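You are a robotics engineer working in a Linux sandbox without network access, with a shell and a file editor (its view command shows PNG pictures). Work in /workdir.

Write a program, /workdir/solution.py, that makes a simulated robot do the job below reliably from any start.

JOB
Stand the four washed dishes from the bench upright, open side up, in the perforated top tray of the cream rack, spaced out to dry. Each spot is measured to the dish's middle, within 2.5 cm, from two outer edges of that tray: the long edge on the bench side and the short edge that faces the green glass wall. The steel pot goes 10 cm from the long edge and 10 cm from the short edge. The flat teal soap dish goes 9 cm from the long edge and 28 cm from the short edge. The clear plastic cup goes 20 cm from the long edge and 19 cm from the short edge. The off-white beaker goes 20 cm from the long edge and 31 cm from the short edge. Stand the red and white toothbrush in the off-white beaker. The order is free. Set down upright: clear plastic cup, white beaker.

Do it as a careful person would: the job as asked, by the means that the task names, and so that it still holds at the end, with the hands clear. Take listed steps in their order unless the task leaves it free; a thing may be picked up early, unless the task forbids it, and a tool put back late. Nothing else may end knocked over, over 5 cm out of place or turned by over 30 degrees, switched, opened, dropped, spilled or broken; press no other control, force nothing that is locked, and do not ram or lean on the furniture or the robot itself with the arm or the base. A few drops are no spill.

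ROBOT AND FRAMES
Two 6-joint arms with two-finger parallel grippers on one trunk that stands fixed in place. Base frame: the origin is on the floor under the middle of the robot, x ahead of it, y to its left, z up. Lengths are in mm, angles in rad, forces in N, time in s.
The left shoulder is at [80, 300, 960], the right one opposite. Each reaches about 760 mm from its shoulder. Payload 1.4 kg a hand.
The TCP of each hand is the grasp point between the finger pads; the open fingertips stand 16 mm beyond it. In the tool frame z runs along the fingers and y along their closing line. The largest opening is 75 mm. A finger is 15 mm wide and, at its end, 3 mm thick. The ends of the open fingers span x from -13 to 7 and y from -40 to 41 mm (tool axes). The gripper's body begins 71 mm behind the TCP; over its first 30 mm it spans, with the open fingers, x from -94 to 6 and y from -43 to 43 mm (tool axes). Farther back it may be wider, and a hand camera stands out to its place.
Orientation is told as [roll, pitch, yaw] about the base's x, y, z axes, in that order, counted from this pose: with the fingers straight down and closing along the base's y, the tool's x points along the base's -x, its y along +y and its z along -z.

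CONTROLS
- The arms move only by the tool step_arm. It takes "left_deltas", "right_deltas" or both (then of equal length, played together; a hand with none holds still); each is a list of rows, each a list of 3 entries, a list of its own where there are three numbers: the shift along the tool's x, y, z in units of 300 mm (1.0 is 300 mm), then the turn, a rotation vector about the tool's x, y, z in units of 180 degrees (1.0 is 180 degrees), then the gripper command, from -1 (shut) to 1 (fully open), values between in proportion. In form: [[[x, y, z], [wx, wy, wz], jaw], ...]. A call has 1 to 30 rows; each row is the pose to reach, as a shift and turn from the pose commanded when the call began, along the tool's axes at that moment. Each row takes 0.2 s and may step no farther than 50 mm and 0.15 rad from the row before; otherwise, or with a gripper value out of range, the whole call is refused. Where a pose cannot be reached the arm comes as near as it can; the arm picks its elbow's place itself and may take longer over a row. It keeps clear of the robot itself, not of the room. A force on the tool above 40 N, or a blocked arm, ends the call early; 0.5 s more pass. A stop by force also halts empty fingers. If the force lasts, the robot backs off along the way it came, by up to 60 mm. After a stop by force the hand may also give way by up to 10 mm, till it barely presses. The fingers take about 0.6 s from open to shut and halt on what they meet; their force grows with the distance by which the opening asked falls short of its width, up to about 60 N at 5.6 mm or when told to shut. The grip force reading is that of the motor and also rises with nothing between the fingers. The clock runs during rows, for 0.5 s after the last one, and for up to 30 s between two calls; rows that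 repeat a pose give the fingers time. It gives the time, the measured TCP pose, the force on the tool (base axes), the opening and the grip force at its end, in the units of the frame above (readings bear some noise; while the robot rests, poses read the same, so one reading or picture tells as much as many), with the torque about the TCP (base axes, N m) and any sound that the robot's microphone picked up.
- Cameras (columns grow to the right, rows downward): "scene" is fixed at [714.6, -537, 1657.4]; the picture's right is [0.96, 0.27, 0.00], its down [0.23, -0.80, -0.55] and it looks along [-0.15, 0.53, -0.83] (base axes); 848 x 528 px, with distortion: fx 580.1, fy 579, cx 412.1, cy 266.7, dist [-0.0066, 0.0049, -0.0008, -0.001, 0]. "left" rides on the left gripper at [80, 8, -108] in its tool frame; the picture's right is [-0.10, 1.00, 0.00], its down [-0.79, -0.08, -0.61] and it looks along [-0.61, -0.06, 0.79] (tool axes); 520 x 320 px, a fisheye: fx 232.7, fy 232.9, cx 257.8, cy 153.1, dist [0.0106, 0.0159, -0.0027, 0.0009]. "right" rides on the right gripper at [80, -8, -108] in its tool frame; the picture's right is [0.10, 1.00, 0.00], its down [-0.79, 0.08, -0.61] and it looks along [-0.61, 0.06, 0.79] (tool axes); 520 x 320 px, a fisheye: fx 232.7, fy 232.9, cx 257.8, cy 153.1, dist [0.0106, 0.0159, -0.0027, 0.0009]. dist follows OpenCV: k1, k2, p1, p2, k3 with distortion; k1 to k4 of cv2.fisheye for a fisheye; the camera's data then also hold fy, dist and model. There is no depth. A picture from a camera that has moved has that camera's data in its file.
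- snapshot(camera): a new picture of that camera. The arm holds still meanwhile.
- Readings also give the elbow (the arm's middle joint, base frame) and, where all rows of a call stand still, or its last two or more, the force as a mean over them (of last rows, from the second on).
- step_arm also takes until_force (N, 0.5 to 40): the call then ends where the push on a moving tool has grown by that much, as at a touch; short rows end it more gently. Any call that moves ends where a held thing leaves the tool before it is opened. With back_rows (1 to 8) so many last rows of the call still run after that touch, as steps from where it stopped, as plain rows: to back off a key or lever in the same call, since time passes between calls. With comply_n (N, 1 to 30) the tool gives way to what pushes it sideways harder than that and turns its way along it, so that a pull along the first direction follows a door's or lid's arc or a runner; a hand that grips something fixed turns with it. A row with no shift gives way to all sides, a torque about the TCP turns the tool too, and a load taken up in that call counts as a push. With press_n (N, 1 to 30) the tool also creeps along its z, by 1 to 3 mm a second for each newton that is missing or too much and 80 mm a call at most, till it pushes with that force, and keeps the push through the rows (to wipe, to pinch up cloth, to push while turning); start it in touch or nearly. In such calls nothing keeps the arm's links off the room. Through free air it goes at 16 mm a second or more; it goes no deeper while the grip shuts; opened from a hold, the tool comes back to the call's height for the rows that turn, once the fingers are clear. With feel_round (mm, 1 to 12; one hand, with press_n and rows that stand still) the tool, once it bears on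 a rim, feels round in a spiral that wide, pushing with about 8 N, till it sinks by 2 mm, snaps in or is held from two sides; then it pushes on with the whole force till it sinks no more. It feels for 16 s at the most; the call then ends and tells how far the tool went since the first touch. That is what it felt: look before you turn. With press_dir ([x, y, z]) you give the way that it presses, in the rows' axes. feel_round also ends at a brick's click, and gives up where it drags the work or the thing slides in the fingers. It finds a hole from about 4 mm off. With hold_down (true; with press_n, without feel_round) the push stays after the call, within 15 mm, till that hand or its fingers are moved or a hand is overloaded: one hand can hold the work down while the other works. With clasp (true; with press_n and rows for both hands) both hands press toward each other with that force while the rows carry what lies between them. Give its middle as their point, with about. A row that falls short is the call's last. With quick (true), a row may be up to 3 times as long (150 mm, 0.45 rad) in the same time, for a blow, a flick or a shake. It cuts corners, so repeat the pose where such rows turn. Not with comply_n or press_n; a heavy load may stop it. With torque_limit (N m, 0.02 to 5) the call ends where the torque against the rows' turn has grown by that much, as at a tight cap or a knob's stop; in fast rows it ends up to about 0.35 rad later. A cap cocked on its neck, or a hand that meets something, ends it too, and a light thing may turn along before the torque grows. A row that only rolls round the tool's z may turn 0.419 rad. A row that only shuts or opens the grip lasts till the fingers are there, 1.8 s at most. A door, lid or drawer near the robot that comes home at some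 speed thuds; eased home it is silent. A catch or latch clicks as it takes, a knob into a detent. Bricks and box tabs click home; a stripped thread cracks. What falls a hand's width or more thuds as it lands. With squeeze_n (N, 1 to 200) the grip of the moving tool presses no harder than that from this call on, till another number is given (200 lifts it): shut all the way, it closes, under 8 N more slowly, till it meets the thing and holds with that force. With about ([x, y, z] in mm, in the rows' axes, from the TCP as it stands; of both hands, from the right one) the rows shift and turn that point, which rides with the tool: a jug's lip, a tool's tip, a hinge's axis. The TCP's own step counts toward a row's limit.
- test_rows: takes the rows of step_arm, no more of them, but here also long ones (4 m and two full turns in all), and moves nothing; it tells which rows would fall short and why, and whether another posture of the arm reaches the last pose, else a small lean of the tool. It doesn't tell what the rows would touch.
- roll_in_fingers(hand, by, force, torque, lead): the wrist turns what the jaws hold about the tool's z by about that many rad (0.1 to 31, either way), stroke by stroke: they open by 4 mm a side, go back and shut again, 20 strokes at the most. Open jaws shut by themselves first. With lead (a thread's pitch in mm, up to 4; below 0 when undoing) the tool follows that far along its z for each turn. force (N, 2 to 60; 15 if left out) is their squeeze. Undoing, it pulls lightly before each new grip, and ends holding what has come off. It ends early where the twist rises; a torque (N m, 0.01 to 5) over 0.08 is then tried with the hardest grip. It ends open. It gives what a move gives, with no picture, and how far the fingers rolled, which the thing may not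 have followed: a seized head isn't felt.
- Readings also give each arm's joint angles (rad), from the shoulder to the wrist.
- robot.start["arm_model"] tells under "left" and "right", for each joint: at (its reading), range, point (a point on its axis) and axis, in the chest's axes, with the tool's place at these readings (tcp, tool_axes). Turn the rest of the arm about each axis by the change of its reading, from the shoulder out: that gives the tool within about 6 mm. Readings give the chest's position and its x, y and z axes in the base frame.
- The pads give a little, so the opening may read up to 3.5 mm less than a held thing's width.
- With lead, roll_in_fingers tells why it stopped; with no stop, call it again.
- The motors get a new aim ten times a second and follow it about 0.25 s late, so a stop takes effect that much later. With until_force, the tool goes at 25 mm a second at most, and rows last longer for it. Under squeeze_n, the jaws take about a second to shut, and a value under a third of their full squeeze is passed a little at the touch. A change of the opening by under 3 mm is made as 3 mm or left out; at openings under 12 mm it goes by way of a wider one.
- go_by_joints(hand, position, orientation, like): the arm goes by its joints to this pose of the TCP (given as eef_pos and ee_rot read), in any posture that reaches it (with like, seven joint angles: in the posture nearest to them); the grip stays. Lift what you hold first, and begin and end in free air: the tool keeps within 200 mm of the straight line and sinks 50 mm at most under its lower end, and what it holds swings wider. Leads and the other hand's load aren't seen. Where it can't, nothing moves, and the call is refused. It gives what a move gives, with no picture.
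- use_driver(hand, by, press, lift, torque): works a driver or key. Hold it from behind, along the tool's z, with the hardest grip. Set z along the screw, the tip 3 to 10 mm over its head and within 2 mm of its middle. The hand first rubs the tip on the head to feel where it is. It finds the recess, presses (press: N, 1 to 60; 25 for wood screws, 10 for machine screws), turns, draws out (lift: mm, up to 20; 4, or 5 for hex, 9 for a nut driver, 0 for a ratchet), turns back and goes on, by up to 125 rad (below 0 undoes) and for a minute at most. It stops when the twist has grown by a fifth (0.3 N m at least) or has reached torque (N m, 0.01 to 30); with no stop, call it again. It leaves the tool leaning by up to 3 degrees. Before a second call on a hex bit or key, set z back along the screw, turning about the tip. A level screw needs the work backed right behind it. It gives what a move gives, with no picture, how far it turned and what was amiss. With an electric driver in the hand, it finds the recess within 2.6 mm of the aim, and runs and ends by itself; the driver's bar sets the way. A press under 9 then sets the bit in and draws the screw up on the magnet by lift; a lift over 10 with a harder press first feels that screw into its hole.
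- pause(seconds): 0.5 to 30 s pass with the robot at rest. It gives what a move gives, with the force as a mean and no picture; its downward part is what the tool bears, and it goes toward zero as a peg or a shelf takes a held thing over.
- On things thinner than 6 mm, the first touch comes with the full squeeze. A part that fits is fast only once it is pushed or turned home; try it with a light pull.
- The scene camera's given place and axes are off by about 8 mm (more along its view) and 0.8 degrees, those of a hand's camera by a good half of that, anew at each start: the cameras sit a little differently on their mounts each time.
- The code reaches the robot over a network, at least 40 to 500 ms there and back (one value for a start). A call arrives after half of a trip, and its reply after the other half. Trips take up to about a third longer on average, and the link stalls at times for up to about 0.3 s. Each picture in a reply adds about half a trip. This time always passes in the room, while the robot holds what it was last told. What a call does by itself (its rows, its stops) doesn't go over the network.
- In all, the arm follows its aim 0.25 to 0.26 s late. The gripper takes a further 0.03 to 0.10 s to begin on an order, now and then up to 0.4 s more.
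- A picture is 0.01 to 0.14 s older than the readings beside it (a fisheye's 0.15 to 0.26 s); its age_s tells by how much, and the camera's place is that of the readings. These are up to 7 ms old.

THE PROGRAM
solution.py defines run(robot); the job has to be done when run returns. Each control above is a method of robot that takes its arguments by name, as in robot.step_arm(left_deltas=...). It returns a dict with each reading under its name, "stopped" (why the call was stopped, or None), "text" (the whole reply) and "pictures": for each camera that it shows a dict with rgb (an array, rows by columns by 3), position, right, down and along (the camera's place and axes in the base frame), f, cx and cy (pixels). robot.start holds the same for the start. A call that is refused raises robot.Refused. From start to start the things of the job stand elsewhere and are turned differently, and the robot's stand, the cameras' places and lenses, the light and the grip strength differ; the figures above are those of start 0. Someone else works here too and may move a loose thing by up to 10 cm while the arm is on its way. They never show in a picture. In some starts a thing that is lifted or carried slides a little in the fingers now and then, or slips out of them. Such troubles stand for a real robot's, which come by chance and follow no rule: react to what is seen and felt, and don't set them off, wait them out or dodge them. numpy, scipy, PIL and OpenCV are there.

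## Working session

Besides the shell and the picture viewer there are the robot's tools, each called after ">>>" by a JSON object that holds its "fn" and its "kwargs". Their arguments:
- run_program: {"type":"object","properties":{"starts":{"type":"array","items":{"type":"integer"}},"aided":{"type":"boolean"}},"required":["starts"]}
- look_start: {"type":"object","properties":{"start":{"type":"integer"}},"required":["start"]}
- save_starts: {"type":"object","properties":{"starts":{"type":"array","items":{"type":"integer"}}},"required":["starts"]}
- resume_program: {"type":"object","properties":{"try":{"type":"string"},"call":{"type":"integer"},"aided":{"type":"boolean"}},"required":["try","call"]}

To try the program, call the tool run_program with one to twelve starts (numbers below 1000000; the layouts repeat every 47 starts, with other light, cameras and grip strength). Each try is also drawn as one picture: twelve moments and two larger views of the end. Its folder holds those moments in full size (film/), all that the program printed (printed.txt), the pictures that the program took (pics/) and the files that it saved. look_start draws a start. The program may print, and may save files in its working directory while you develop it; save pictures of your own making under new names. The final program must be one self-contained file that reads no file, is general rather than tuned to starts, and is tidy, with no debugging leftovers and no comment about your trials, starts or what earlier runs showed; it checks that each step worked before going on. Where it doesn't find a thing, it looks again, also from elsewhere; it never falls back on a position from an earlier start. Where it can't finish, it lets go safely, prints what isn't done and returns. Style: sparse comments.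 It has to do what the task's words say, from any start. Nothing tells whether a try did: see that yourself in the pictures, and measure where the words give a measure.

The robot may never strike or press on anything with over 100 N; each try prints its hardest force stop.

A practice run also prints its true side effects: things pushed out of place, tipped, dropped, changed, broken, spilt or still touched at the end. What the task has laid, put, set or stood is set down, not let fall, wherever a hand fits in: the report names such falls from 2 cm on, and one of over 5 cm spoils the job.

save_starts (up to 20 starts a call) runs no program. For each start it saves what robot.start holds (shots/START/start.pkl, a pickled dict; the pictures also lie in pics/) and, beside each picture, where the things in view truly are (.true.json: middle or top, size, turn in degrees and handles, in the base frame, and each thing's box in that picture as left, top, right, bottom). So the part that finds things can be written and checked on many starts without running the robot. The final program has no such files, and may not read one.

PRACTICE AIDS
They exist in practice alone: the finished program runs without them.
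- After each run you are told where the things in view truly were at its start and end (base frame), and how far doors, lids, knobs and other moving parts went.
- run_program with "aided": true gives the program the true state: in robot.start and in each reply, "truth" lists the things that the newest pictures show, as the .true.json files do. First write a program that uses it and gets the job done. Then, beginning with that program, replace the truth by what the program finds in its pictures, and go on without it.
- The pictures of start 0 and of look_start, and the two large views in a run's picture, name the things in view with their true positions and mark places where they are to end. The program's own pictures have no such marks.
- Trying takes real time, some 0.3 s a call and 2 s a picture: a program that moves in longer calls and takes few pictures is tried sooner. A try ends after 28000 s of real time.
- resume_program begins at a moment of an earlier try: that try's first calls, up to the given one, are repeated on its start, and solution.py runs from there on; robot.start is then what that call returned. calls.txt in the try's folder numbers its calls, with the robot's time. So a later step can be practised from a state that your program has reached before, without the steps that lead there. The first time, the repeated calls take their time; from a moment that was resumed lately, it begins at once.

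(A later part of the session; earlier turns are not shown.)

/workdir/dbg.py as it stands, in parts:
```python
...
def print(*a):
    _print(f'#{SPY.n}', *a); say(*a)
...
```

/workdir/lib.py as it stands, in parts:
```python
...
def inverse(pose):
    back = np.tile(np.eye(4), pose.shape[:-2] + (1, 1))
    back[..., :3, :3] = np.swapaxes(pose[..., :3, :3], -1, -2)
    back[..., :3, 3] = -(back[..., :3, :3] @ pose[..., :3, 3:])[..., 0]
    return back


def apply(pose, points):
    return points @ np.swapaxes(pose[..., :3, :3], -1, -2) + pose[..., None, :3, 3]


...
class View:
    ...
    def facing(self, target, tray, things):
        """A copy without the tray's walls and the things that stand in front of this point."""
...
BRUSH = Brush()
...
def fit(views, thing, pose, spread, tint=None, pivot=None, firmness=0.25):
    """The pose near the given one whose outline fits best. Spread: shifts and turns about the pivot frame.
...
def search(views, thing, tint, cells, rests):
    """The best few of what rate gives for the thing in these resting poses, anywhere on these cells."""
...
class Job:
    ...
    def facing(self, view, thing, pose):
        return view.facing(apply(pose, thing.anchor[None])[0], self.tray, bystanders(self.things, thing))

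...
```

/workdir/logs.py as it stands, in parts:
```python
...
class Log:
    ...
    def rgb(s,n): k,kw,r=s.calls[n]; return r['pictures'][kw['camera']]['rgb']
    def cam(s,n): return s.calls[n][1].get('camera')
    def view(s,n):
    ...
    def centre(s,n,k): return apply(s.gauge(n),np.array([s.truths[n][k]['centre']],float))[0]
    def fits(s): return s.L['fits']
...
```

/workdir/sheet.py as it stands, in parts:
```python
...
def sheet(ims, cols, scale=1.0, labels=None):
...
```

>>> {"fn": "run_program", "kwargs": {"starts": [3040,3090,3139,3187,3235,3283,3331,3380,3428,2459], "aided": true}}

```text
start 3040: the program ran to its end; ended at 466 s after 259 calls; force stops 0; side effects: none; picture: runs/026_start3040/film.png
truly, at the start (base frame, mm): steel pot middle [678.0, -160.0, 826.0], turned -90.0 degrees; top rack tray top [390.0, 50.0, 820.0], turned -90.0 degrees; soap dish middle [768.0, 291.0, 808.0], turned -90.0 degrees; clear dosing cup middle [647.0, -10.0, 835.0], turned -90.0 degrees; white beaker middle [747.0, 177.0, 843.0], turned -78.0 degrees; old toothbrush middle [665.0, 53.0, 805.0], turned -90.0 degrees; green bench drawer middle [754.0, 300.0, 669.0], slid to 0.0 (shut 0.0, open 330.0); yellow bench drawer middle [754.0, -247.0, 669.0], slid to 0.0 (shut 0.0, open 330.0)
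truly, at the end (base frame, mm): steel pot middle [427.0, -37.0, 846.0], turned -43.0 degrees; top rack tray top [390.0, 50.0, 820.0], turned -90.0 degrees; soap dish middle [438.0, 139.0, 828.0], turned -130.0 degrees; clear dosing cup middle [326.0, 49.0, 855.0], turned -140.0 degrees; white beaker middle [332.0, 163.0, 863.0], turned -129.0 degrees; old toothbrush middle [319.0, 143.0, 902.0], turned 18.0 degrees
truly, parts that move: green bench drawer slides from 0 (shut) to 330 (open) mm: 0 at the start, 0 to 0 on the way, 0 at the end; yellow bench drawer slides from 0 (shut) to 330 (open) mm: 0 at the start, 0 to 0 on the way, 0 at the end; frosted sliding door slides from 0 (shut) to 650 (open) mm: 650 at the start, 650 to 650 on the way, 650 at the end
#75 the clear cup has been moved
#84 the clear cup has been moved
#93 the clear cup has been moved
#165 the toothbrush has been moved
#259 Everything is in place.
#259 time 661 cpu 68

start 3090: the program ran to its end; ended at 381 s after 196 calls; force stops 0; side effects: none; picture: runs/026_start3090/film.png
truly, at the start (base frame, mm): steel pot middle [678.0, -260.0, 826.0], turned -90.0 degrees; top rack tray top [390.0, -50.0, 820.0], turned -90.0 degrees; soap dish middle [702.0, 143.0, 808.0], turned -90.0 degrees; clear dosing cup middle [647.0, -110.0, 835.0], turned -90.0 degrees; white beaker middle [676.0, 27.0, 843.0], turned -157.0 degrees; old toothbrush middle [665.0, -47.0, 805.0], turned -90.0 degrees; yellow bench drawer middle [754.0, -347.0, 669.0], slid to 0.0 (shut 0.0, open 330.0); green bench drawer middle [754.0, 200.0, 669.0], slid to 0.0 (shut 0.0, open 330.0)
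truly, at the end (base frame, mm): steel pot middle [425.0, -140.0, 846.0], turned -47.0 degrees; top rack tray top [390.0, -50.0, 820.0], turned -90.0 degrees; soap dish middle [435.0, 38.0, 828.0], turned -90.0 degrees; clear dosing cup middle [325.0, -49.0, 855.0], turned -94.0 degrees; white beaker middle [329.0, 69.0, 863.0], turned 163.0 degrees; old toothbrush middle [336.0, 46.0, 902.0], turned 74.0 degrees
truly, parts that move: yellow bench drawer slides from 0 (shut) to 330 (open) mm: 0 at the start, 0 to 0 on the way, 0 at the end; green bench drawer slides from 0 (shut) to 330 (open) mm: 0 at the start, 0 to 0 on the way, 0 at the end
#127 the toothbrush has been moved
#196 Everything is in place.
#196 time 562 cpu 54

start 3139: the program ran to its end; ended at 416 s after 211 calls; force stops 0; side effects: none; picture: runs/026_start3139/film.png
truly, at the start (base frame, mm): steel pot middle [678.0, -260.0, 826.0], turned -90.0 degrees; top rack tray top [390.0, -50.0, 820.0], turned -90.0 degrees; soap dish middle [604.0, 304.0, 808.0], turned -90.0 degrees; clear dosing cup middle [647.0, -110.0, 835.0], turned -90.0 degrees; white beaker middle [756.0, 106.0, 843.0], turned -88.0 degrees; old toothbrush middle [665.0, -47.0, 805.0], turned -90.0 degrees; yellow bench drawer middle [754.0, -347.0, 669.0], slid to 0.0 (shut 0.0, open 330.0); green bench drawer middle [754.0, 200.0, 669.0], slid to 0.0 (shut 0.0, open 330.0)
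truly, at the end (base frame, mm): steel pot middle [425.0, -145.0, 846.0], turned -49.0 degrees; top rack tray top [390.0, -50.0, 820.0], turned -90.0 degrees; soap dish middle [437.0, 40.0, 828.0], turned -89.0 degrees; clear dosing cup middle [327.0, -50.0, 855.0], turned -85.0 degrees; white beaker middle [325.0, 69.0, 863.0], turned -169.0 degrees; old toothbrush middle [307.0, 78.0, 904.0], turned -132.0 degrees
truly, parts that move: yellow bench drawer slides from 0 (shut) to 330 (open) mm: 0 at the start, 0 to 0 on the way, 0 at the end; green bench drawer slides from 0 (shut) to 330 (open) mm: 0 at the start, 0 to 0 on the way, 0 at the end
#173 the steel pot has been moved
#211 Everything is in place.
#211 time 594 cpu 50

start 3187: the program ran to its end; ended at 342 s after 196 calls; force stops 0; side effects: none; picture: runs/026_start3187/film.png
truly, at the start (base frame, mm): steel pot middle [678.0, -260.0, 826.0], turned -90.0 degrees; top rack tray top [390.0, -50.0, 820.0], turned -90.0 degrees; soap dish middle [774.0, 251.0, 808.0], turned -90.0 degrees; clear dosing cup middle [647.0, -110.0, 835.0], turned -90.0 degrees; white beaker middle [639.0, 39.0, 843.0], turned -159.0 degrees; old toothbrush middle [665.0, -47.0, 805.0], turned -90.0 degrees; yellow bench drawer middle [754.0, -347.0, 669.0], slid to 0.0 (shut 0.0, open 330.0); green bench drawer middle [754.0, 200.0, 669.0], slid to 0.0 (shut 0.0, open 330.0)
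truly, at the end (base frame, mm): steel pot middle [425.0, -142.0, 846.0], turned -32.0 degrees; top rack tray top [390.0, -50.0, 820.0], turned -90.0 degrees; soap dish middle [438.0, 39.0, 828.0], turned -88.0 degrees; clear dosing cup middle [326.0, -50.0, 855.0], turned -89.0 degrees; white beaker middle [326.0, 75.0, 863.0], turned 98.0 degrees; old toothbrush middle [315.0, 94.0, 904.0], turned -135.0 degrees
truly, parts that move: yellow bench drawer slides from 0 (shut) to 330 (open) mm: 0 at the start, 0 to 0 on the way, 0 at the end; green bench drawer slides from 0 (shut) to 330 (open) mm: 0 at the start, 0 to 0 on the way, 0 at the end; frosted sliding door slides from 0 (shut) to 650 (open) mm: 650 at the start, 650 to 650 on the way, 650 at the end
#196 Everything is in place.
#196 time 522 cpu 47

start 3235: the program ran to its end; ended at 309 s after 196 calls; force stops 0; side effects: none; picture: runs/026_start3235/film.png
truly, at the start (base frame, mm): steel pot middle [678.0, -260.0, 826.0], turned -90.0 degrees; top rack tray top [390.0, -50.0, 820.0], turned -90.0 degrees; soap dish middle [769.0, 207.0, 808.0], turned -90.0 degrees; clear dosing cup middle [647.0, -110.0, 835.0], turned -90.0 degrees; white beaker middle [618.0, 47.0, 843.0], turned -16.0 degrees; old toothbrush middle [665.0, -47.0, 805.0], turned -90.0 degrees; yellow bench drawer middle [754.0, -347.0, 669.0], slid to 0.0 (shut 0.0, open 330.0); green bench drawer middle [754.0, 200.0, 669.0], slid to 0.0 (shut 0.0, open 330.0)
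truly, at the end (base frame, mm): steel pot middle [426.0, -139.0, 846.0], turned -49.0 degrees; top rack tray top [390.0, -50.0, 820.0], turned -90.0 degrees; soap dish middle [437.0, 37.0, 828.0], turned -89.0 degrees; clear dosing cup middle [327.0, -45.0, 855.0], turned -101.0 degrees; white beaker middle [334.0, 67.0, 863.0], turned -17.0 degrees; old toothbrush middle [351.0, 51.0, 903.0], turned 96.0 degrees
truly, parts that move: yellow bench drawer slides from 0 (shut) to 330 (open) mm: 0 at the start, 0 to 0 on the way, 0 at the end; green bench drawer slides from 0 (shut) to 330 (open) mm: 0 at the start, 0 to 0 on the way, 0 at the end
#196 Everything is in place.
#196 time 491 cpu 50

start 3283: the program ran to its end; ended at 339 s after 193 calls; force stops 0; side effects: none; picture: runs/026_start3283/film.png
truly, at the start (base frame, mm): steel pot middle [678.0, -160.0, 826.0], turned -90.0 degrees; top rack tray top [390.0, 50.0, 820.0], turned -90.0 degrees; soap dish middle [622.0, 163.0, 808.0], turned -90.0 degrees; clear dosing cup middle [647.0, -10.0, 835.0], turned -90.0 degrees; white beaker middle [751.0, 162.0, 843.0], turned -79.0 degrees; old toothbrush middle [665.0, 53.0, 805.0], turned -90.0 degrees; green bench drawer middle [754.0, 300.0, 669.0], slid to 0.0 (shut 0.0, open 330.0); yellow bench drawer middle [754.0, -247.0, 669.0], slid to 0.0 (shut 0.0, open 330.0)
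truly, at the end (base frame, mm): steel pot middle [424.0, -40.0, 846.0], turned -71.0 degrees; top rack tray top [390.0, 50.0, 820.0], turned -90.0 degrees; soap dish middle [436.0, 138.0, 828.0], turned -30.0 degrees; clear dosing cup middle [331.0, 48.0, 855.0], turned -128.0 degrees; white beaker middle [337.0, 166.0, 863.0], turned -124.0 degrees; old toothbrush middle [349.0, 183.0, 904.0], turned 137.0 degrees
truly, parts that move: green bench drawer slides from 0 (shut) to 330 (open) mm: 0 at the start, 0 to 0 on the way, 0 at the end; yellow bench drawer slides from 0 (shut) to 330 (open) mm: 0 at the start, 0 to 0 on the way, 0 at the end; frosted sliding door slides from 0 (shut) to 650 (open) mm: 650 at the start, 650 to 650 on the way, 650 at the end
#193 Everything is in place.
#193 time 525 cpu 55

start 3331: the program ran to its end; ended at 293 s after 193 calls; force stops 0; side effects: none; picture: runs/026_start3331/film.png
truly, at the start (base frame, mm): steel pot middle [678.0, -310.0, 826.0], turned -90.0 degrees; top rack tray top [390.0, -100.0, 820.0], turned -90.0 degrees; soap dish middle [675.0, 211.0, 808.0], turned -90.0 degrees; clear dosing cup middle [647.0, -160.0, 835.0], turned -90.0 degrees; white beaker middle [664.0, 3.0, 843.0], turned 173.0 degrees; old toothbrush middle [665.0, -97.0, 805.0], turned -90.0 degrees; yellow bench drawer middle [754.0, -397.0, 669.0], slid to 0.0 (shut 0.0, open 330.0); green bench drawer middle [754.0, 150.0, 669.0], slid to 0.0 (shut 0.0, open 330.0)
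truly, at the end (base frame, mm): steel pot middle [429.0, -189.0, 846.0], turned -30.0 degrees; top rack tray top [390.0, -100.0, 820.0], turned -90.0 degrees; soap dish middle [434.0, -12.0, 828.0], turned -92.0 degrees; clear dosing cup middle [327.0, -101.0, 855.0], turned -90.0 degrees; white beaker middle [330.0, 20.0, 863.0], turned 173.0 degrees; old toothbrush middle [316.0, 36.0, 904.0], turned -144.0 degrees
truly, parts that move: yellow bench drawer slides from 0 (shut) to 330 (open) mm: 0 at the start, 0 to 0 on the way, 0 at the end; green bench drawer slides from 0 (shut) to 330 (open) mm: 0 at the start, 0 to 0 on the way, 0 at the end
#193 Everything is in place.
#193 time 478 cpu 50

start 3380: the program ran to its end; ended at 312 s after 192 calls; force stops 0; side effects: none; picture: runs/026_start3380/film.png
truly, at the start (base frame, mm): steel pot middle [678.0, -160.0, 826.0], turned -90.0 degrees; top rack tray top [390.0, 50.0, 820.0], turned -90.0 degrees; soap dish middle [736.0, 209.0, 808.0], turned -90.0 degrees; clear dosing cup middle [647.0, -10.0, 835.0], turned -90.0 degrees; white beaker middle [616.0, 134.0, 843.0], turned -153.0 degrees; old toothbrush middle [665.0, 53.0, 805.0], turned -90.0 degrees; green bench drawer middle [754.0, 300.0, 669.0], slid to 0.0 (shut 0.0, open 330.0); yellow bench drawer middle [754.0, -247.0, 669.0], slid to 0.0 (shut 0.0, open 330.0)
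truly, at the end (base frame, mm): steel pot middle [427.0, -38.0, 846.0], turned -73.0 degrees; top rack tray top [390.0, 50.0, 820.0], turned -90.0 degrees; soap dish middle [438.0, 140.0, 828.0], turned -100.0 degrees; clear dosing cup middle [328.0, 50.0, 855.0], turned -60.0 degrees; white beaker middle [332.0, 167.0, 863.0], turned 158.0 degrees; old toothbrush middle [347.0, 183.0, 904.0], turned 139.0 degrees
truly, parts that move: green bench drawer slides from 0 (shut) to 330 (open) mm: 0 at the start, 0 to 0 on the way, 0 at the end; yellow bench drawer slides from 0 (shut) to 330 (open) mm: 0 at the start, 0 to 0 on the way, 0 at the end; frosted sliding door slides from 0 (shut) to 650 (open) mm: 650 at the start, 650 to 650 on the way, 650 at the end
#95 the beaker has been moved
#192 Everything is in place.
#192 time 490 cpu 56

start 3428: the program ran to its end; ended at 488 s after 264 calls; force stops 0; side effects: none; picture: runs/026_start3428/film.png
truly, at the start (base frame, mm): steel pot middle [678.0, -210.0, 826.0], turned -90.0 degrees; top rack tray top [390.0, 0.0, 820.0], turned -90.0 degrees; soap dish middle [585.0, 118.0, 808.0], turned -90.0 degrees; clear dosing cup middle [647.0, -60.0, 835.0], turned -90.0 degrees; white beaker middle [705.0, 108.0, 843.0], turned -102.0 degrees; old toothbrush middle [665.0, 3.0, 805.0], turned -90.0 degrees; yellow bench drawer middle [754.0, -297.0, 669.0], slid to 0.0 (shut 0.0, open 330.0); green bench drawer middle [754.0, 250.0, 669.0], slid to 0.0 (shut 0.0, open 330.0)
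truly, at the end (base frame, mm): steel pot middle [426.0, -89.0, 846.0], turned -60.0 degrees; top rack tray top [390.0, 0.0, 820.0], turned -90.0 degrees; soap dish middle [432.0, 90.0, 828.0], turned -31.0 degrees; clear dosing cup middle [324.0, 0.0, 855.0], turned -49.0 degrees; white beaker middle [334.0, 116.0, 863.0], turned -159.0 degrees; old toothbrush middle [349.0, 135.0, 902.0], turned -142.0 degrees
truly, parts that move: yellow bench drawer slides from 0 (shut) to 330 (open) mm: 0 at the start, 0 to 0 on the way, 0 at the end; green bench drawer slides from 0 (shut) to 330 (open) mm: 0 at the start, 0 to 0 on the way, 0 at the end; frosted sliding door slides from 0 (shut) to 650 (open) mm: 650 at the start, 650 to 650 on the way, 650 at the end
#125 the toothbrush is not where it seemed to be
#148 STOPPED stopped in row 7 (left hand): the held thing left the tool; the commanded pose is now the measured one
#148 the left arm was stopped: stopped in row 7 (left hand): the held thing left the tool; the commanded pose is now the measured one
#170 STOPPED stopped in row 4 (left hand): the held thing left the tool; the commanded pose is now the measured one
#170 the left arm was stopped: stopped in row 4 (left hand): the held thing left the tool; the commanded pose is now the measured one
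#191 STOPPED stopped in row 11 (right hand): the held thing left the tool; the commanded pose is now the measured one
#191 the right arm was stopped: stopped in row 11 (right hand): the held thing left the tool; the commanded pose is now the measured one
#264 Everything is in place.
#264 time 679 cpu 74

start 2459: the program ran to its end; ended at 338 s after 197 calls; force stops 0; side effects: none; picture: runs/026_start2459/film.png
truly, at the start (base frame, mm): steel pot middle [678.0, -260.0, 826.0], turned -90.0 degrees; top rack tray top [390.0, -50.0, 820.0], turned -90.0 degrees; soap dish middle [729.0, 230.0, 808.0], turned -90.0 degrees; clear dosing cup middle [647.0, -110.0, 835.0], turned -90.0 degrees; white beaker middle [679.0, 83.0, 843.0], turned 147.0 degrees; old toothbrush middle [665.0, -47.0, 805.0], turned -90.0 degrees; yellow bench drawer middle [754.0, -347.0, 669.0], slid to 0.0 (shut 0.0, open 330.0); green bench drawer middle [754.0, 200.0, 669.0], slid to 0.0 (shut 0.0, open 330.0)
truly, at the end (base frame, mm): steel pot middle [427.0, -141.0, 846.0], turned -54.0 degrees; top rack tray top [390.0, -50.0, 820.0], turned -90.0 degrees; soap dish middle [437.0, 35.0, 828.0], turned -90.0 degrees; clear dosing cup middle [324.0, -47.0, 855.0], turned -69.0 degrees; white beaker middle [330.0, 71.0, 863.0], turned 144.0 degrees; old toothbrush middle [311.0, 76.0, 905.0], turned -128.0 degrees
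truly, parts that move: yellow bench drawer slides from 0 (shut) to 330 (open) mm: 0 at the start, 0 to 0 on the way, 0 at the end; green bench drawer slides from 0 (shut) to 330 (open) mm: 0 at the start, 0 to 0 on the way, 0 at the end; frosted sliding door slides from 0 (shut) to 650 (open) mm: 650 at the start, 650 to 650 on the way, 650 at the end
#71 the steel pot has been moved
#197 Everything is in place.
#197 time 540 cpu 53
```

```bash
cd /workdir; grep -v "send" runs/026_start3428/dbg.txt | cut -c1-220 | sed -n '/#11[0-9] /,$p' | grep -v SURVEY | head -80; cat strip.py
```

```text
#110 fit 2 beaker q 0.37 seen 23 ev 5.5 moved [-1.7  1.2  2.4 -0.8 -1.9  1.9] err [-3.7  0.9  0.5] tilt 3/2
#110 fit 2 beaker q 0.38 seen 23 ev 5.8 moved [-1.8  1.1  2.5 -1.7 -2.   4.8] err [-3.4  1.4  0.5] tilt 3/3
#116 down [ 2.6 -1.4  1. ]
#117 grip 75.0 gap 75.0 F 0.1 miss [ 1.5 -0.1  0.1]
#121 PLAN toothbrush ('left', 'firm True open 34 place 3.5 tilt 40 askew 0', [-45.0, 0.0, 17.0])
#125 fit 2 toothbrush q 0.44 seen 20 ev 6.3 moved [-1.8 -0.1 -0.7  0.   0.  -0.2] err [-3.2 -0.1 -0.7] tilt 90/90
#125 the toothbrush is not where it seemed to be
#126 grip 34 gap 33.0 F 0.2 miss [-0.9 -1.6  0.6]
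#130 PLAN toothbrush ('left', 'firm True open 34 place 3.4 tilt 40 askew 0', [-45.0, 0.0, 17.0])
#134 fit 2 toothbrush q 0.59 seen 22 ev 10.7 moved [ 0.5 -2.6  3.8  0.   0.   0.6] err [-1.1 -2.7  3.8] tilt 90/90
#137 fit 2 toothbrush q 0.61 seen 14 ev 7.4 moved [ 0.1 -0.2  1.1  0.   0.   0.1] err [-1.  -2.8  4.9] tilt 90/90
#143 down [-1.1  0.6  4.5]
#144 grip 0 gap 5.9 F 26.3 miss [-1.2  0.4  2.1]
#147 fit 2 toothbrush q 0.76 seen 31 ev 20.5 moved [ 8.5 -0.1 -0.8 -0.6 -0.5 -0.2] err [ 4.5 -6.8 11.5] tilt 89/89
#147 fit 2 toothbrush q 0.79 seen 30 ev 20.9 moved [11.5 -0.5 -0.8 -3.4 -1.7 -0.2] err [ 7.4 -7.  11.2] tilt 89/89
#148 STOPPED stopped in row 7 (left hand): the held thing left the tool; the commanded pose is now the measured one
#148 TEXT ['stopped in row 7 (left hand): the held thing left the tool; the commanded pose is now the measured one']
#148 the left arm was stopped: stopped in row 7 (left hand): the held thing left the tool; the commanded pose is now the measured one
#149 grip 34 gap 33.9 F 0.1 miss [-0.4  0.2  0. ]
#153 PLAN toothbrush ('left', 'firm True open 34 place 3.1 tilt 35 askew 0', [-33.0, 0.0, 18.0])
#157 fit 2 toothbrush q 0.64 seen 14 ev 7.8 moved [ 0.5 -0.9  2.4  0.   0.  -1.8] err [-1.3 -1.2  2.4] tilt 90/90
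#160 fit 2 toothbrush q 0.67 seen 10 ev 6.5 moved [-0.4 -0.2  0.   0.   0.   1.1] err [-1.7 -1.5  2.5] tilt 90/90
#165 down [-1.5 -0.9  2.4]
#166 grip 0 gap 6.2 F 28.5 miss [ 0.3 -0.6  0.2]
#169 fit 2 toothbrush q 0.56 seen 32 ev 13.7 moved [ 3.   0.2  0.9 -0.1 -2.4  0.1] err [-0.1 -4.9  7.8] tilt 89/88
#169 fit 2 toothbrush q 0.56 seen 32 ev 14.2 moved [ 5.7  0.2  1.3  1.8 -3.6 -0. ] err [ 2.5 -5.1  8.3] tilt 89/87
#170 STOPPED stopped in row 4 (left hand): the held thing left the tool; the commanded pose is now the measured one
#170 TEXT ['stopped in row 4 (left hand): the held thing left the tool; the commanded pose is now the measured one']
#170 the left arm was stopped: stopped in row 4 (left hand): the held thing left the tool; the commanded pose is now the measured one
#171 grip 34 gap 34.2 F 0.0 miss [0.1 0.1 0. ]
#175 PLAN toothbrush ('right', 'firm True open 34 place 5.0 tilt 30 askew 0', [-32.0, 0.0, 18.0])
#179 fit 2 toothbrush q 0.56 seen 17 ev 7.6 moved [-1.1 -0.5  1.2  0.   0.  -1.4] err [-3.6  5.1  1.2] tilt 90/90
#182 fit 2 toothbrush q 0.64 seen 14 ev 7.9 moved [ 0.4 -0.9  0.4  0.   0.   1.5] err [-3.1  4.3  1.6] tilt 90/90
#189 down [ 2.1  0.2 -2. ]
#190 grip 0 gap 6.2 F 26.0 miss [ 0.9 -0.2  0.9]
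#191 STOPPED stopped in row 11 (right hand): the held thing left the tool; the commanded pose is now the measured one
#191 TEXT ['stopped in row 11 (right hand): the held thing left the tool; the commanded pose is now the measured one']
#191 the right arm was stopped: stopped in row 11 (right hand): the held thing left the tool; the commanded pose is now the measured one
#192 grip 34 gap 33.9 F 0.1 miss [-0.5 -0.2 -0.6]
#196 PLAN toothbrush ('left', 'firm True open 34 place 6.1 tilt 38 askew 10', [-20.0, 1.0, 17.0])
#200 fit 2 toothbrush q 0.58 seen 13 ev 6.6 moved [ 0.7 -1.6  3.9  0.   0.  -2.1] err [-2.7  2.1  2.9] tilt 87/90
#203 fit 2 toothbrush q 0.69 seen 10 ev 6.7 moved [ 1.  -0.2  1.3  0.   0.  -1.1] err [-1.6  2.   4.3] tilt 87/90
#209 down [ 0.3 -0.9  0.2]
#210 grip 0 gap 6.2 F 48.6 miss [ 1.3 -0.4  0.5]
#216 fit 2 toothbrush q 0.84 seen 45 ev 32.4 moved [ 7.2  0.8  6.9 -0.2 -2.1  1. ] err [ 5.3 -2.5 12.2] tilt 88/88
#216 fit 2 toothbrush q 0.85 seen 45 ev 32.4 moved [ 7.7  0.7  7.7 -0.  -3.1  1. ] err [ 5.7 -2.7 13.1] tilt 88/87
#220 fit 2 toothbrush q 0.90 seen 50 ev 39.2 moved [ 0.2 -1.9 -4.3 -0.9  3.1 -1.4] err [-5.5 -1.3 -0.9] tilt 3/3
#220 fit 2 toothbrush q 0.90 seen 50 ev 39.2 moved [ 0.2 -2.1 -4.5 -0.5  3.2 -1.5] err [-5.4 -1.  -1. ] tilt 3/3
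#228 down [ 1.1 -1.7 -2. ]
#229 grip 34 gap 34.2 F 0.1 miss [ 0.4  0.3 -0.4]
#233 PLAN steel pot ('right', 'firm True open 48.56 place 0.0 tilt 30 askew 0', [-62.0, 24.0, 41.0])
#237 unchanged 0.62 [287.0, -210.0, 6.0]
#237 fit 1 steel pot q 0.44 seen 25 ev 7.9 moved [ 4.5  3.4 -3.2  0.   0.   0. ] err [ 4.   3.2 -3.4] tilt 0/0
#240 unchanged 0.56 [292.0, -207.0, 3.0]
#240 fit 1 steel pot q 0.43 seen 22 ev 6.8 moved [ 0.4  2.2 -1.5  0.   0.   0. ] err [ 4.4  5.4 -5. ] tilt 0/0
#243 grip 0 gap 4.5 F 52.0 miss [4.3 0.1 2.4]
#249 fit 2 steel pot q 0.41 seen 43 ev 11.7 moved [-5.5 -7.7 -1.6 -1.6  2.9 -5.6] err [ 3.6 -1.1  3.7] tilt 2/3
#249 fit 2 steel pot q 0.41 seen 43 ev 11.7 moved [-4.8 -7.4 -1.9 -0.1  3.2  5.3] err [ 4.3 -1.4  3.4] tilt 2/2
#253 fit 2 steel pot q 0.46 seen 43 ev 14.1 moved [ 0.5  8.2  1.   3.3 -0.8  2.3] err [-1.3  1.1 -2.7] tilt 3/3
#253 fit 2 steel pot q 0.46 seen 43 ev 14.1 moved [ 0.4  8.4  1.1  3.4 -0.7  2.4] err [-1.5  1.1 -2.6] tilt 3/4
#259 down [ 1.7  1.4 -1. ]
#260 grip 48.56 gap 48.2 F 0.0 miss [6.3 2.9 2.3]
#264 unchanged 0.54 [0.0, -0.0, 0.0]
#264 Everything is in place.
#264 time 679 cpu 74
from logs import *
def strip(run,ns,cols=4,sc=1.0,half=190):
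    g=Log(run); ims=[];lab=[]
    for n in ns:
        if isinstance(n,tuple): n,c=n
        else: c=(0,0,60)
        im=g.rgb(n)[...,::-1]
        if g.cam(n)=='scene':
            u=g.view(n).project(apply(g.tray,np.array([c],float)))[0]; im=cv2.getRectSubPix(cv2.resize(im,None,fx=1.4,fy=1.4,interpolation=cv2.INTER_CUBIC),(390,300),tuple((u*1.4).tolist()))
        else: im=cv2.copyMakeBorder(cv2.resize(im,(390,240)),30,30,0,0,0)
        ims.append(im); lab.append(f'{run[9:]}#{n}')
    return ims,lab
def show(*specs,cols=4):
    I=[];L=[]
    for s in specs: a,b=strip(*s); I+=a; L+=b
    cv2.imwrite('/workdir/v/a.png',sheet(I,cols,labels=L))
```

View /workdir/runs/026_start3428/film.png

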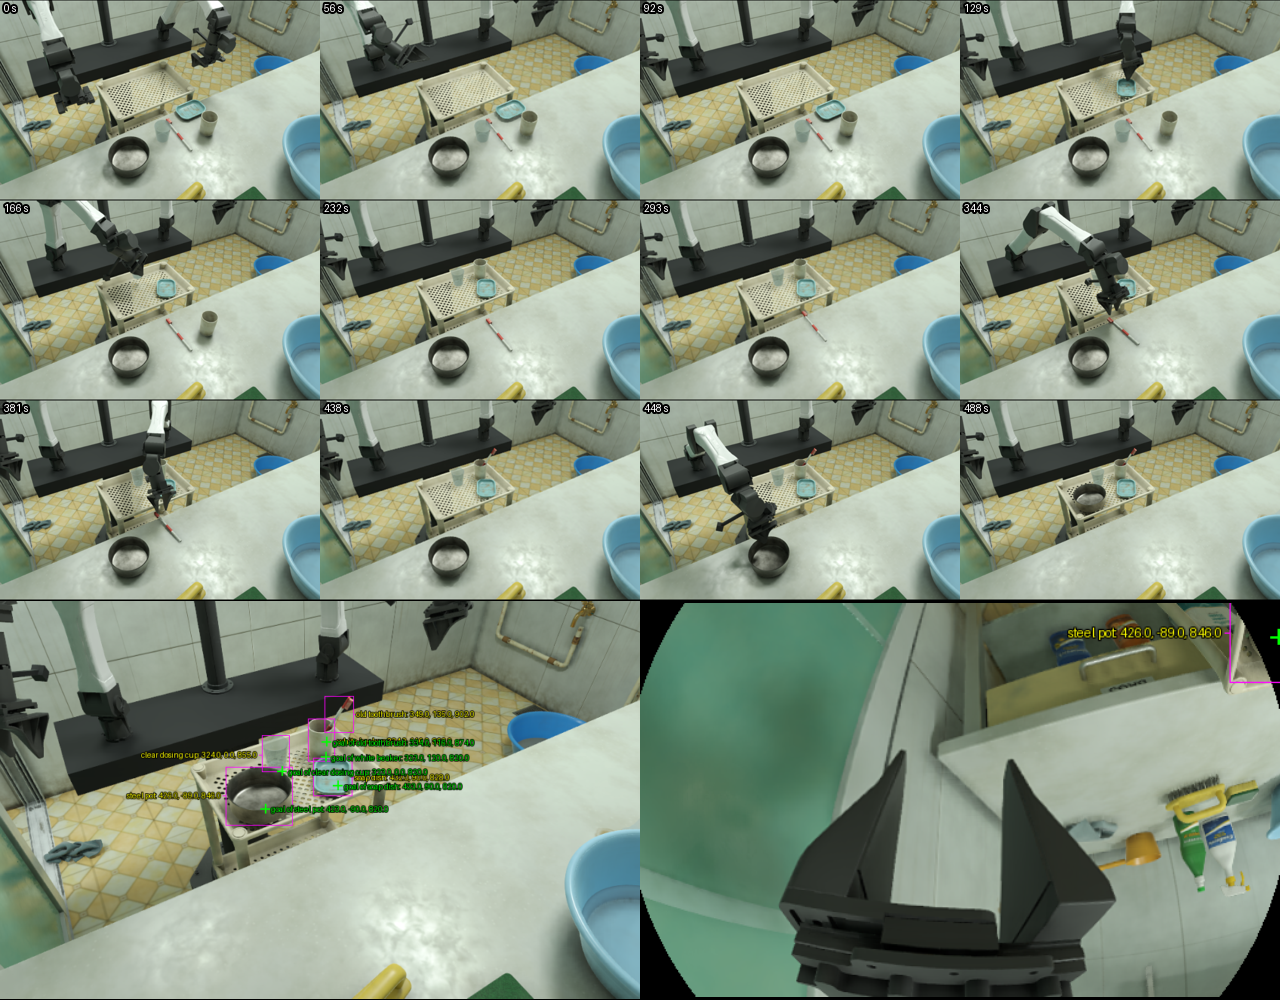

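```bash
cd /workdir && sed -n '/^#13[4-9] /,/^#149 /p' runs/026_start3428/dbg.txt | cut -c1-170; sed -n '/^#160 /,/^#170 /p;/^#182 /,/^#191 /p' runs/026_start3428/dbg.txt | grep -v fit| cut -c1-170; grep CAL runs/026_start3428/dbg.txt; python3 - <<'EOF'
from logs import *
g=Log('026_start3428')
ims=[];lab=[]
for n in (124,133,136,146,156,159,168,181,202,215):
    print(n,g.cam(n))
    if g.cam(n) in('left','right'):
        ims.append(cv2.resize(g.rgb(n)[60:300,110:410,::-1],None,fx=1.25,fy=1.25,interpolation=cv2.INTER_CUBIC)); lab.append(str(n))
cv2.imwrite('v/a.png',sheet(ims,4,labels=lab))
EOF
```

```text
#134 fit 2 toothbrush q 0.59 seen 22 ev 10.7 moved [ 0.5 -2.6  3.8  0.   0.   0.6] err [-1.1 -2.7  3.8] tilt 90/90
#135    send 3 miss [-0.8 -0.4 -0.6] F [-12.7, 7.9, 0.2] gap 33.0
#137 fit 2 toothbrush q 0.61 seen 14 ev 7.4 moved [ 0.1 -0.2  1.1  0.   0.   0.1] err [-1.  -2.8  4.9] tilt 90/90
#138    send 2 miss [ 1.7  1.4 -0.9] F [-12.5, 6.5, 1.3] gap 33.0
#139    send 2 miss [ 0.6  1.3 -1.9] F [-10.9, 6.5, -0.8] gap 33.0
#140    send 1 miss [-0.6 -0.4 -2.2] F [-3.9, 2.7, 1.4] gap 32.8
#141    send 1 miss [-0.2  0.7 -1.3] F [8.0, -4.9, 1.9] gap 33.0
#142    send 2 miss [-0.7  0.6  4.7] F [9.1, -5.4, 2.6] gap 32.8
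#143    send 1 miss [-0.3  0.  -0.2] F [2.3, -1.8, 0.4] gap 33.0
#143 down [-1.1  0.6  4.5]
#144    send 1 miss [-1.2  0.4  2.1] F [2.5, -3.1, 1.1] gap 5.9
#144 grip 0 gap 5.9 F 26.3 miss [-1.2  0.4  2.1]
#145    send 9 miss [-2.   1.1 -0.9] F [-0.4, 1.4, -2.6] gap 5.9
#147 fit 2 toothbrush q 0.76 seen 31 ev 20.5 moved [ 8.5 -0.1 -0.8 -0.6 -0.5 -0.2] err [ 4.5 -6.8 11.5] tilt 89/89
#147 fit 2 toothbrush q 0.79 seen 30 ev 20.9 moved [11.5 -0.5 -0.8 -3.4 -1.7 -0.2] err [ 7.4 -7.  11.2] tilt 89/89
#148 STOPPED stopped in row 7 (left hand): the held thing left the tool; the commanded pose is now the measured one
#148 TEXT ['stopped in row 7 (left hand): the held thing left the tool; the commanded pose is now the measured one']
#148 the left arm was stopped: stopped in row 7 (left hand): the held thing left the tool; the commanded pose is now the measured one
#149    send 4 miss [-0.4  0.2  0. ] F [-2.9, 3.4, -0.8] gap 33.9
#161    send 2 miss [ 1.3  0.2 -0.6] F [-10.2, 7.3, 0.1] gap 33.9
#162    send 2 miss [-1.   0.9 -1.3] F [-10.9, 7.2, 0.2] gap 33.9
#163    send 3 miss [-0.5  0.3  2.3] F [-8.9, 4.7, 1.9] gap 33.9
#164    send 1 miss [-0.6  0.   5.7] F [-0.9, 0.5, 3.9] gap 33.9
#165    send 1 miss [-0.9 -0.9  0.3] F [-7.4, 4.9, 1.1] gap 33.9
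#165 down [-1.5 -0.9  2.4]
#166    send 1 miss [ 0.3 -0.6  0.2] F [0.9, -0.6, 1.1] gap 6.2
#166 grip 0 gap 6.2 F 28.5 miss [ 0.3 -0.6  0.2]
#167    send 11 miss [-0.4 -0.  -2.6] F [6.8, -4.2, -0.3] gap 6.2
#170 STOPPED stopped in row 4 (left hand): the held thing left the tool; the commanded pose is now the measured one
#183    send 2 miss [ 0.9 -0.1 -1.4] F [-8.2, -4.8, 0.1] gap 33.3
#184    send 2 miss [2.8 0.7 0.3] F [-13.9, -7.4, -0.7] gap 33.3
#185    send 1 miss [ 0.9 -0.2 -1.2] F [7.8, 3.6, 0.9] gap 33.3
#186    send 3 miss [ 1.9 -0.3  0.1] F [5.0, 2.6, 1.5] gap 33.3
#187    send 1 miss [2.2 0.6 1.4] F [3.7, 2.8, 4.9] gap 33.3
#188    send 1 miss [ 2.4 -0.2  4.1] F [5.8, 3.0, 5.9] gap 33.3
#189    send 1 miss [-0.3  0.4  0.9] F [-6.9, -2.2, 1.0] gap 33.3
#189 down [ 2.1  0.2 -2. ]
#190    send 1 miss [ 0.9 -0.2  0.9] F [-1.0, 0.2, 0.7] gap 6.2
#190 grip 0 gap 6.2 F 26.0 miss [ 0.9 -0.2  0.9]
#191 STOPPED stopped in row 11 (right hand): the held thing left the tool; the commanded pose is now the measured one
#35 CAL 118s [387.9   1.6 820. ] 0.2 {'name': 'top rack tray', 'top': [390.0, 0.0, 820.0], 'size': [320.0, 210.0], 'yaw': -90.0} [(array([ 0.5, -0.3, -0.5,  7.1, -1.6,  0.2]), array([0.1, 1.1, 1.2]), array([2.8, 0.4, 9.8])), (array([-0.3, -0.2,  0.2, -4.3,  1.4,  1.3]), array([0.3, 1.2, 1.2]), array([ 1.9,  0.8, 10. ]))]
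124 left
133 left
136 left
146 left
156 left
159 left
168 left
181 right
202 left
215 left
```

View /workdir/v/a.png

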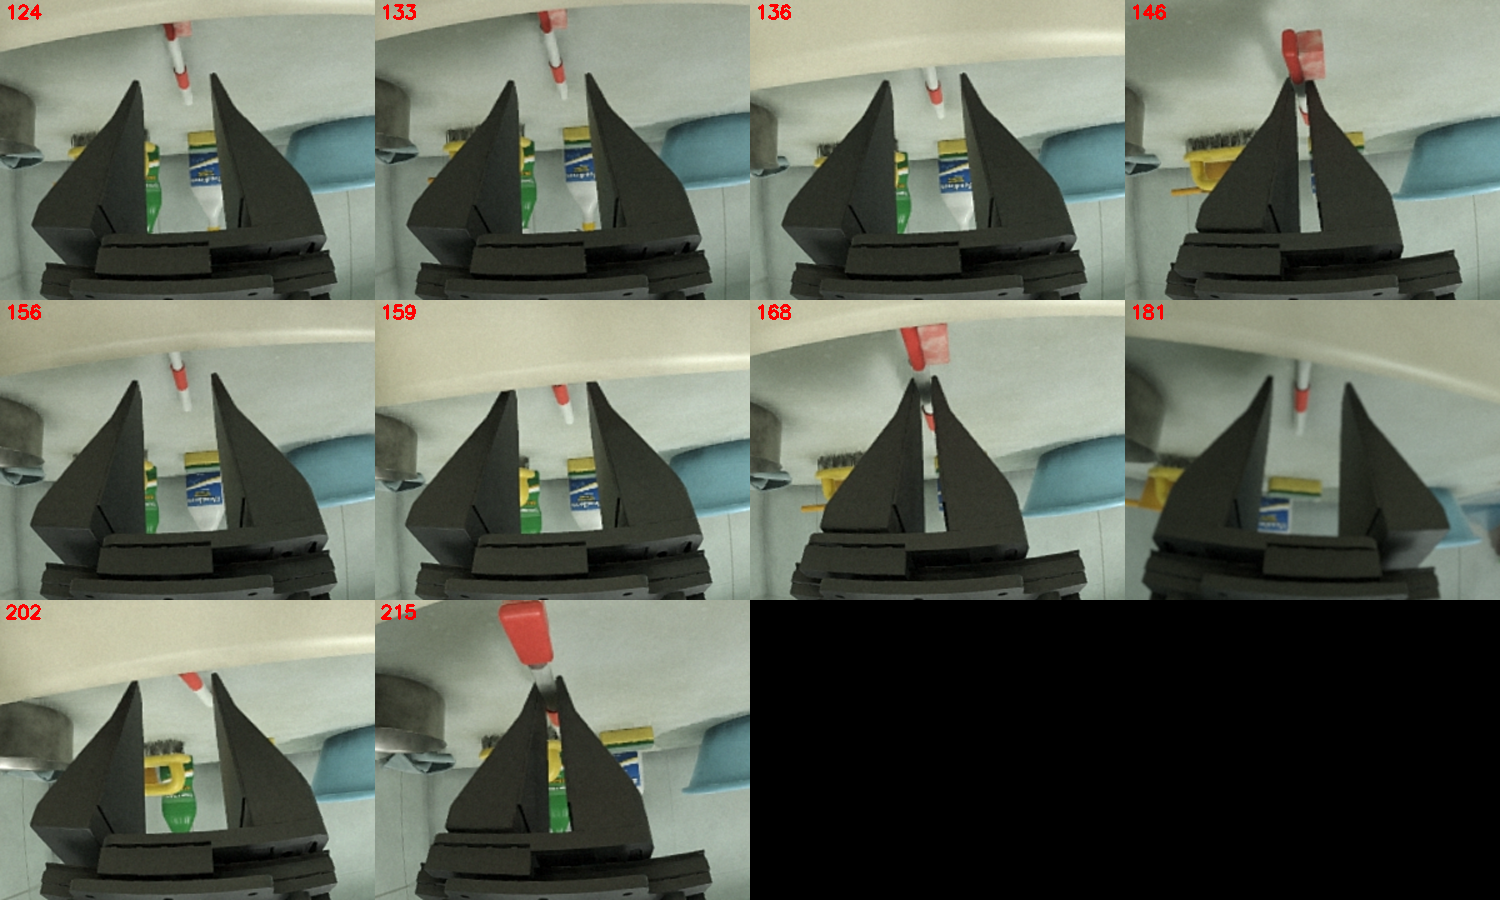

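```bash
cd /workdir && cat > t_depth.py <<'EOF'
from logs import *
import sys
np.set_printoptions(precision=1,suppress=True,linewidth=200)
for run in sorted(sum((glob.glob('runs/'+p) for p in sys.argv[1:]),[])):
    g=Log(run[5:]); txt=open(run+'/dbg.txt').read(); done=set()
    for n,k,poses,guess,res,tool in g.fits():
        if k!='toothbrush' or n in done or g.reads[n][g.cam(n)+'_finger_gap']>18: continue
        done.add(n)
        if guess[2,2]<.9: continue
        v=g.view(n); v=v.facing(apply(guess,BRUSH.anchor[None])[0],g.tray,{})
        f=fit([v],BRUSH,guess,np.array([8,1,8,.03,.08,.03]),pivot=tool,firmness=.1)
        # where the axis crosses under the TCP, relative to nominal
        rel=inverse(guess)@f.pose; x=(inverse(guess)@tool)[0,3]
        p=apply(rel,np.array([[x,0,4.7]]))[0]-[x,0,4.7]
        down=re.findall(r'#(\d+) down (\[.*\])',txt); down=[d for m,d in down if int(m)<n][-1]
        m=max(m for m,kk,*_ in g.fits() if m<n and kk=='toothbrush'); zf=[r[0] for mm,kk,_,_,r,_ in g.fits() if mm==m][0][2,3]-800
        e=apply(f.pose,np.array([[0,3.5,4.7]]))[0]-g.centre(n+1,'toothbrush')
        slip=re.search(r'#(%d|%d|%d) STOPPED'%(n+2,n+3,n+4),txt)
        print(run[14:],n,f'along {x:.0f} q {f.quality:.2f} shift',p,'down',down,f'zfit {zf:.1f}','err',e,'pitch',np.degrees(g.L['errors'][g.cam(n)=='right'][3]).round(1),'SLIP' if slip else '')
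EOF
python3 t_depth.py '025_*' '026_*'
```

```text
2360 147 along -45 q 0.84 shift [ 9.5  1.5 -2.2] down [-0.7  1.3  2.1] zfit 1.5 err [5.3 1.5 3.6] pitch 5.8 
2654 141 along -45 q 0.85 shift [ 9.  -0.3 -1.8] down [-0.3  1.4  0.2] zfit -0.3 err [5.5 4.7 0.7] pitch 3.8 
2459 149 along -45 q 0.77 shift [ 9.5  1.2 -2.9] down [ 1.1 -1.7 -0.5] zfit -1.5 err [ 9.   1.2 -4.8] pitch -2.5 Traceback (most recent call last):
  File "/workdir/t_depth.py", line 16, in <module>
    m=max(m for m,kk,*_ in g.fits() if m<n and kk=='toothbrush'); zf=[r[0] for mm,kk,_,_,r,_ in g.fits() if mm==m][0][2,3]-800
ValueError: max() iterable argument is empty
```

```bash
cd /workdir && sed -i "s/if k!='toothbrush' or n in done or g.reads\[n\]\[g.cam(n)+'_finger_gap'\]>18: continue/if k!='toothbrush' or n in done or g.cam(n) not in ('left','right') or g.reads[n][g.cam(n)+'_finger_gap']>18: continue/" t_depth.py; grep -v "send" runs/026_start3040/dbg.txt | cut -c1-200 | grep -v SURVEY | sed -n '8,75p'
```

```text
#57 fit 2 soap dish q 0.54 seen 48 ev 19.4 moved [-1.1 -0.1  0.  -0.2  0.4 -0.3] err [-1.8 -3.5 -0.4] tilt 2/1
#57 fit 2 soap dish q 0.55 seen 48 ev 19.8 moved [-2.2 -0.7  0.9 -0.5 -0.3 -0.3] err [-3.  -3.1  0.4] tilt 2/1
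#66 down [ 2.9 -3.9 -0.1]
#67 grip 31 gap 30.7 F 0.0 miss [-0.5 -1.7  0.4]
#71 PLAN clear cup ('left', 'firm True open 75.0 place 0.3 tilt 55 askew 0', [-0.0, 1.0, 40.0])
#75 unchanged 0.35 [258.0, -61.0, 15.0]
#75 the clear cup has been moved
#76 grip 75.0 gap 74.6 F 0.0 miss [-1.1  0.1  2.8]
#80 PLAN clear cup ('left', 'firm True open 75.0 place 0.3 tilt 55 askew 0', [-0.0, 1.0, 40.0])
#84 unchanged 0.35 [258.0, -61.0, 15.0]
#84 the clear cup has been moved
#85 grip 75.0 gap 74.6 F 0.1 miss [ 2.5 -2.9 -1.6]
#89 PLAN clear cup ('left', 'firm True open 75.0 place 0.3 tilt 55 askew 0', [-0.0, 1.0, 40.0])
#93 unchanged 0.35 [258.0, -61.0, 15.0]
#93 the clear cup has been moved
#94 grip 75.0 gap 74.6 F 0.1 miss [-0.1  0.2  2.7]
#98 PLAN clear cup ('left', 'firm True open 75.0 place 0.3 tilt 55 askew 0', [-0.0, 1.0, 40.0])
#102 fit 1 clear cup q 0.45 seen 20 ev 6.7 moved [-2.3 -4.5 -1.9  0.   0.   0. ] err [-1.5 -5.1 -1.6] tilt 0/0
#105 fit 1 clear cup q 0.47 seen 20 ev 7.1 moved [-0.1 -1.6  0.8  0.   0.   0. ] err [-1.7 -6.7 -0.9] tilt 0/0
#112 grip 0 gap 57.3 F 9.6 miss [-0.3 -0.2 -3. ]
#115 fit 2 clear cup q 0.52 seen 22 ev 8.9 moved [-2.5  3.2  3.1  0.5 -0.  -1.6] err [-1.1 -0.2 -0.3] tilt 0/1
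#115 fit 2 clear cup q 0.50 seen 24 ev 9.0 moved [-2.5  2.9  3.1  0.6 -0.3  3.5] err [-1.2 -0.5 -0.2] tilt 0/1
#119 fit 2 clear cup q 0.48 seen 21 ev 7.7 moved [ 1.   0.3  0.4  0.2 -1.  -0.9] err [-1.5 -0.9 -1.4] tilt 1/1
#119 fit 2 clear cup q 0.49 seen 20 ev 7.4 moved [ 1.   0.8  0.4  1.  -1.4  2.4] err [-1.7 -0.7 -1.4] tilt 1/2
#126 down [ 0.2 -2.  -0.9]
#127 grip 75.0 gap 74.9 F 0.1 miss [-0.5  0.4 -0.4]
#131 PLAN beaker ('left', 'firm True open 75.0 place 0.0 tilt 60 askew 0', [-1.0, 0.0, 54.0])
#135 fit 1 beaker q 0.49 seen 20 ev 7.6 moved [-3.7  0.2 -2.5  0.   0.   0. ] err [-3.8 -0.1 -3.2] tilt 0/0
#138 fit 1 beaker q 0.56 seen 20 ev 9.0 moved [-0.6 -0.3 -0.3  0.   0.   0. ] err [-4.4 -0.4 -3.5] tilt 0/0
#141 grip 0 gap 58.6 F 9.1 miss [ 1.3 -0.8  0.4]
#145 fit 2 beaker q 0.52 seen 24 ev 9.6 moved [ 0.2 -0.5  1.3 -1.  -1.9  1. ] err [-2.4  2.9 -1.2] tilt 1/1
#145 fit 2 beaker q 0.54 seen 23 ev 9.7 moved [ 0.8 -1.   1.6 -1.4 -2.9 -3. ] err [-2.5  2.8 -1. ] tilt 1/3
#149 fit 2 beaker q 0.52 seen 24 ev 9.6 moved [ 0.4 -1.1  0.1 -1.3  0.1  0.5] err [-1.4  2.5 -1.3] tilt 2/1
#149 fit 2 beaker q 0.53 seen 25 ev 10.2 moved [ 1.2 -1.4  0.3 -1.7 -1.2  2.6] err [-1.5  2.7 -1.1] tilt 2/2
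#156 down [ 3.4 -1.1  0.3]
#157 grip 75.0 gap 74.6 F 0.0 miss [ 0.3  0.1 -1. ]
#161 PLAN toothbrush ('left', 'firm True open 34 place 4.0 tilt 38 askew 0', [-45.0, 0.0, 17.0])
#165 unchanged 0.06 [275.0, 0.0, -15.0]
#165 the toothbrush has been moved
#166 grip 34 gap 34.2 F 0.0 miss [ 1.2 -0.5  0.2]
#170 PLAN toothbrush ('left', 'firm False open 0 place 4.0 tilt 46 askew 18', [-63.0, 4.0, 25.0])
#174 fit 2 toothbrush q 0.58 seen 25 ev 11.8 moved [ 0.5 -1.   1.1  0.   0.  -0.5] err [-0.3 -1.   1.1] tilt 90/90
#177 fit 2 toothbrush q 0.66 seen 28 ev 15.0 moved [ 0.4  0.2  0.7  0.   0.  -1.4] err [ 0.2 -0.8  1.8] tilt 90/90
#186 down [ 3.4 -2.  -7.8]
#191 PLAN toothbrush ('left', 'firm True open 34 place 4.7 tilt 38 askew 10', [-75.0, 1.0, 17.0])
#195 fit 2 toothbrush q 0.65 seen 22 ev 12.1 moved [-1.6  0.5 -0.2  0.   0.   0.5] err [-2.6  0.7 -0.2] tilt 90/90
#198 fit 2 toothbrush q 0.67 seen 18 ev 10.5 moved [-0.8  0.8 -0.5  0.   0.   0. ] err [-3.5  1.4 -0.7] tilt 90/90
#205 down [-1.3 -1.  -1.2]
#206 grip 0 gap 13.1 F 21.6 miss [ 1.  -0.7 -0.1]
#209 fit 2 toothbrush q 0.70 seen 17 ev 10.2 moved [ -1.2   4.3 -11.    1.4   8.3   2.6] err [ -7.6   6.8 -12.1] tilt 90/82
#209 fit 2 toothbrush q 0.78 seen 16 ev 11.2 moved [ -4.1   7.5 -18.4   0.   14.    6. ] err [ -9.8  10.4 -19.6] tilt 90/76
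#213 fit 2 toothbrush q 0.79 seen 21 ev 14.6 moved [ 3.8 -8.  13.7  1.1 -7.2 -6.6] err [-0.1 -0.4 -0.7] tilt 14/16
#213 fit 2 toothbrush q 0.83 seen 22 ev 16.3 moved [  2.8 -10.2  13.2  -5.6  -6.6  -3.5] err [ 1.6 -1.   0.4] tilt 14/13
#222 down [ 0.4 -1.5 -2. ]
#223 grip 34 gap 33.9 F 0.1 miss [-1.2 -0.6 -0.8]
#227 PLAN steel pot ('right', 'firm True open 48.56 place 0.0 tilt 40 askew 0', [-42.0, 51.0, 40.0])
#231 unchanged 0.64 [287.0, -210.0, 6.0]
#231 fit 1 steel pot q 0.42 seen 24 ev 6.9 moved [-3.6 -0.8 -1.4  0.   0.   0. ] err [-4.5 -1.1 -1.6] tilt 0/0
#234 unchanged 0.54 [283.0, -211.0, 4.0]
#234 fit 1 steel pot q 0.41 seen 27 ev 7.5 moved [ 0.6  1.5 -0.1  0.   0.   0. ] err [-4.   0.4 -1.7] tilt 0/0
#240 grip 0 gap 4.2 F 57.7 miss [3.5 0.9 2.2]
#244 fit 2 steel pot q 0.48 seen 44 ev 15.4 moved [-6.7  2.  -3.7  2.3  3.8 -0.8] err [ 0.6 -0.7  0.8] tilt 4/5
#244 fit 2 steel pot q 0.48 seen 45 ev 15.7 moved [-7.   2.3 -3.8  1.8  4.  -6.7] err [ 0.4 -0.3  0.7] tilt 4/5
#248 fit 2 steel pot q 0.41 seen 46 ev 12.6 moved [-0.1 -1.3 -1.7 -0.1 -2.6 -2.5] err [-0.7  1.5 -1.2] tilt 2/3
#248 fit 2 steel pot q 0.41 seen 46 ev 12.7 moved [-0.3 -1.2 -1.7 -0.1 -2.6 -3.3] err [-0.9  1.4 -1.2] tilt 2/3
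#254 down [ 1.8  3.7 -1.8]
#255 grip 48.56 gap 48.3 F 0.0 miss [5.  4.9 3.6]
#259 unchanged 0.57 [0.0, -0.0, 0.0]
```

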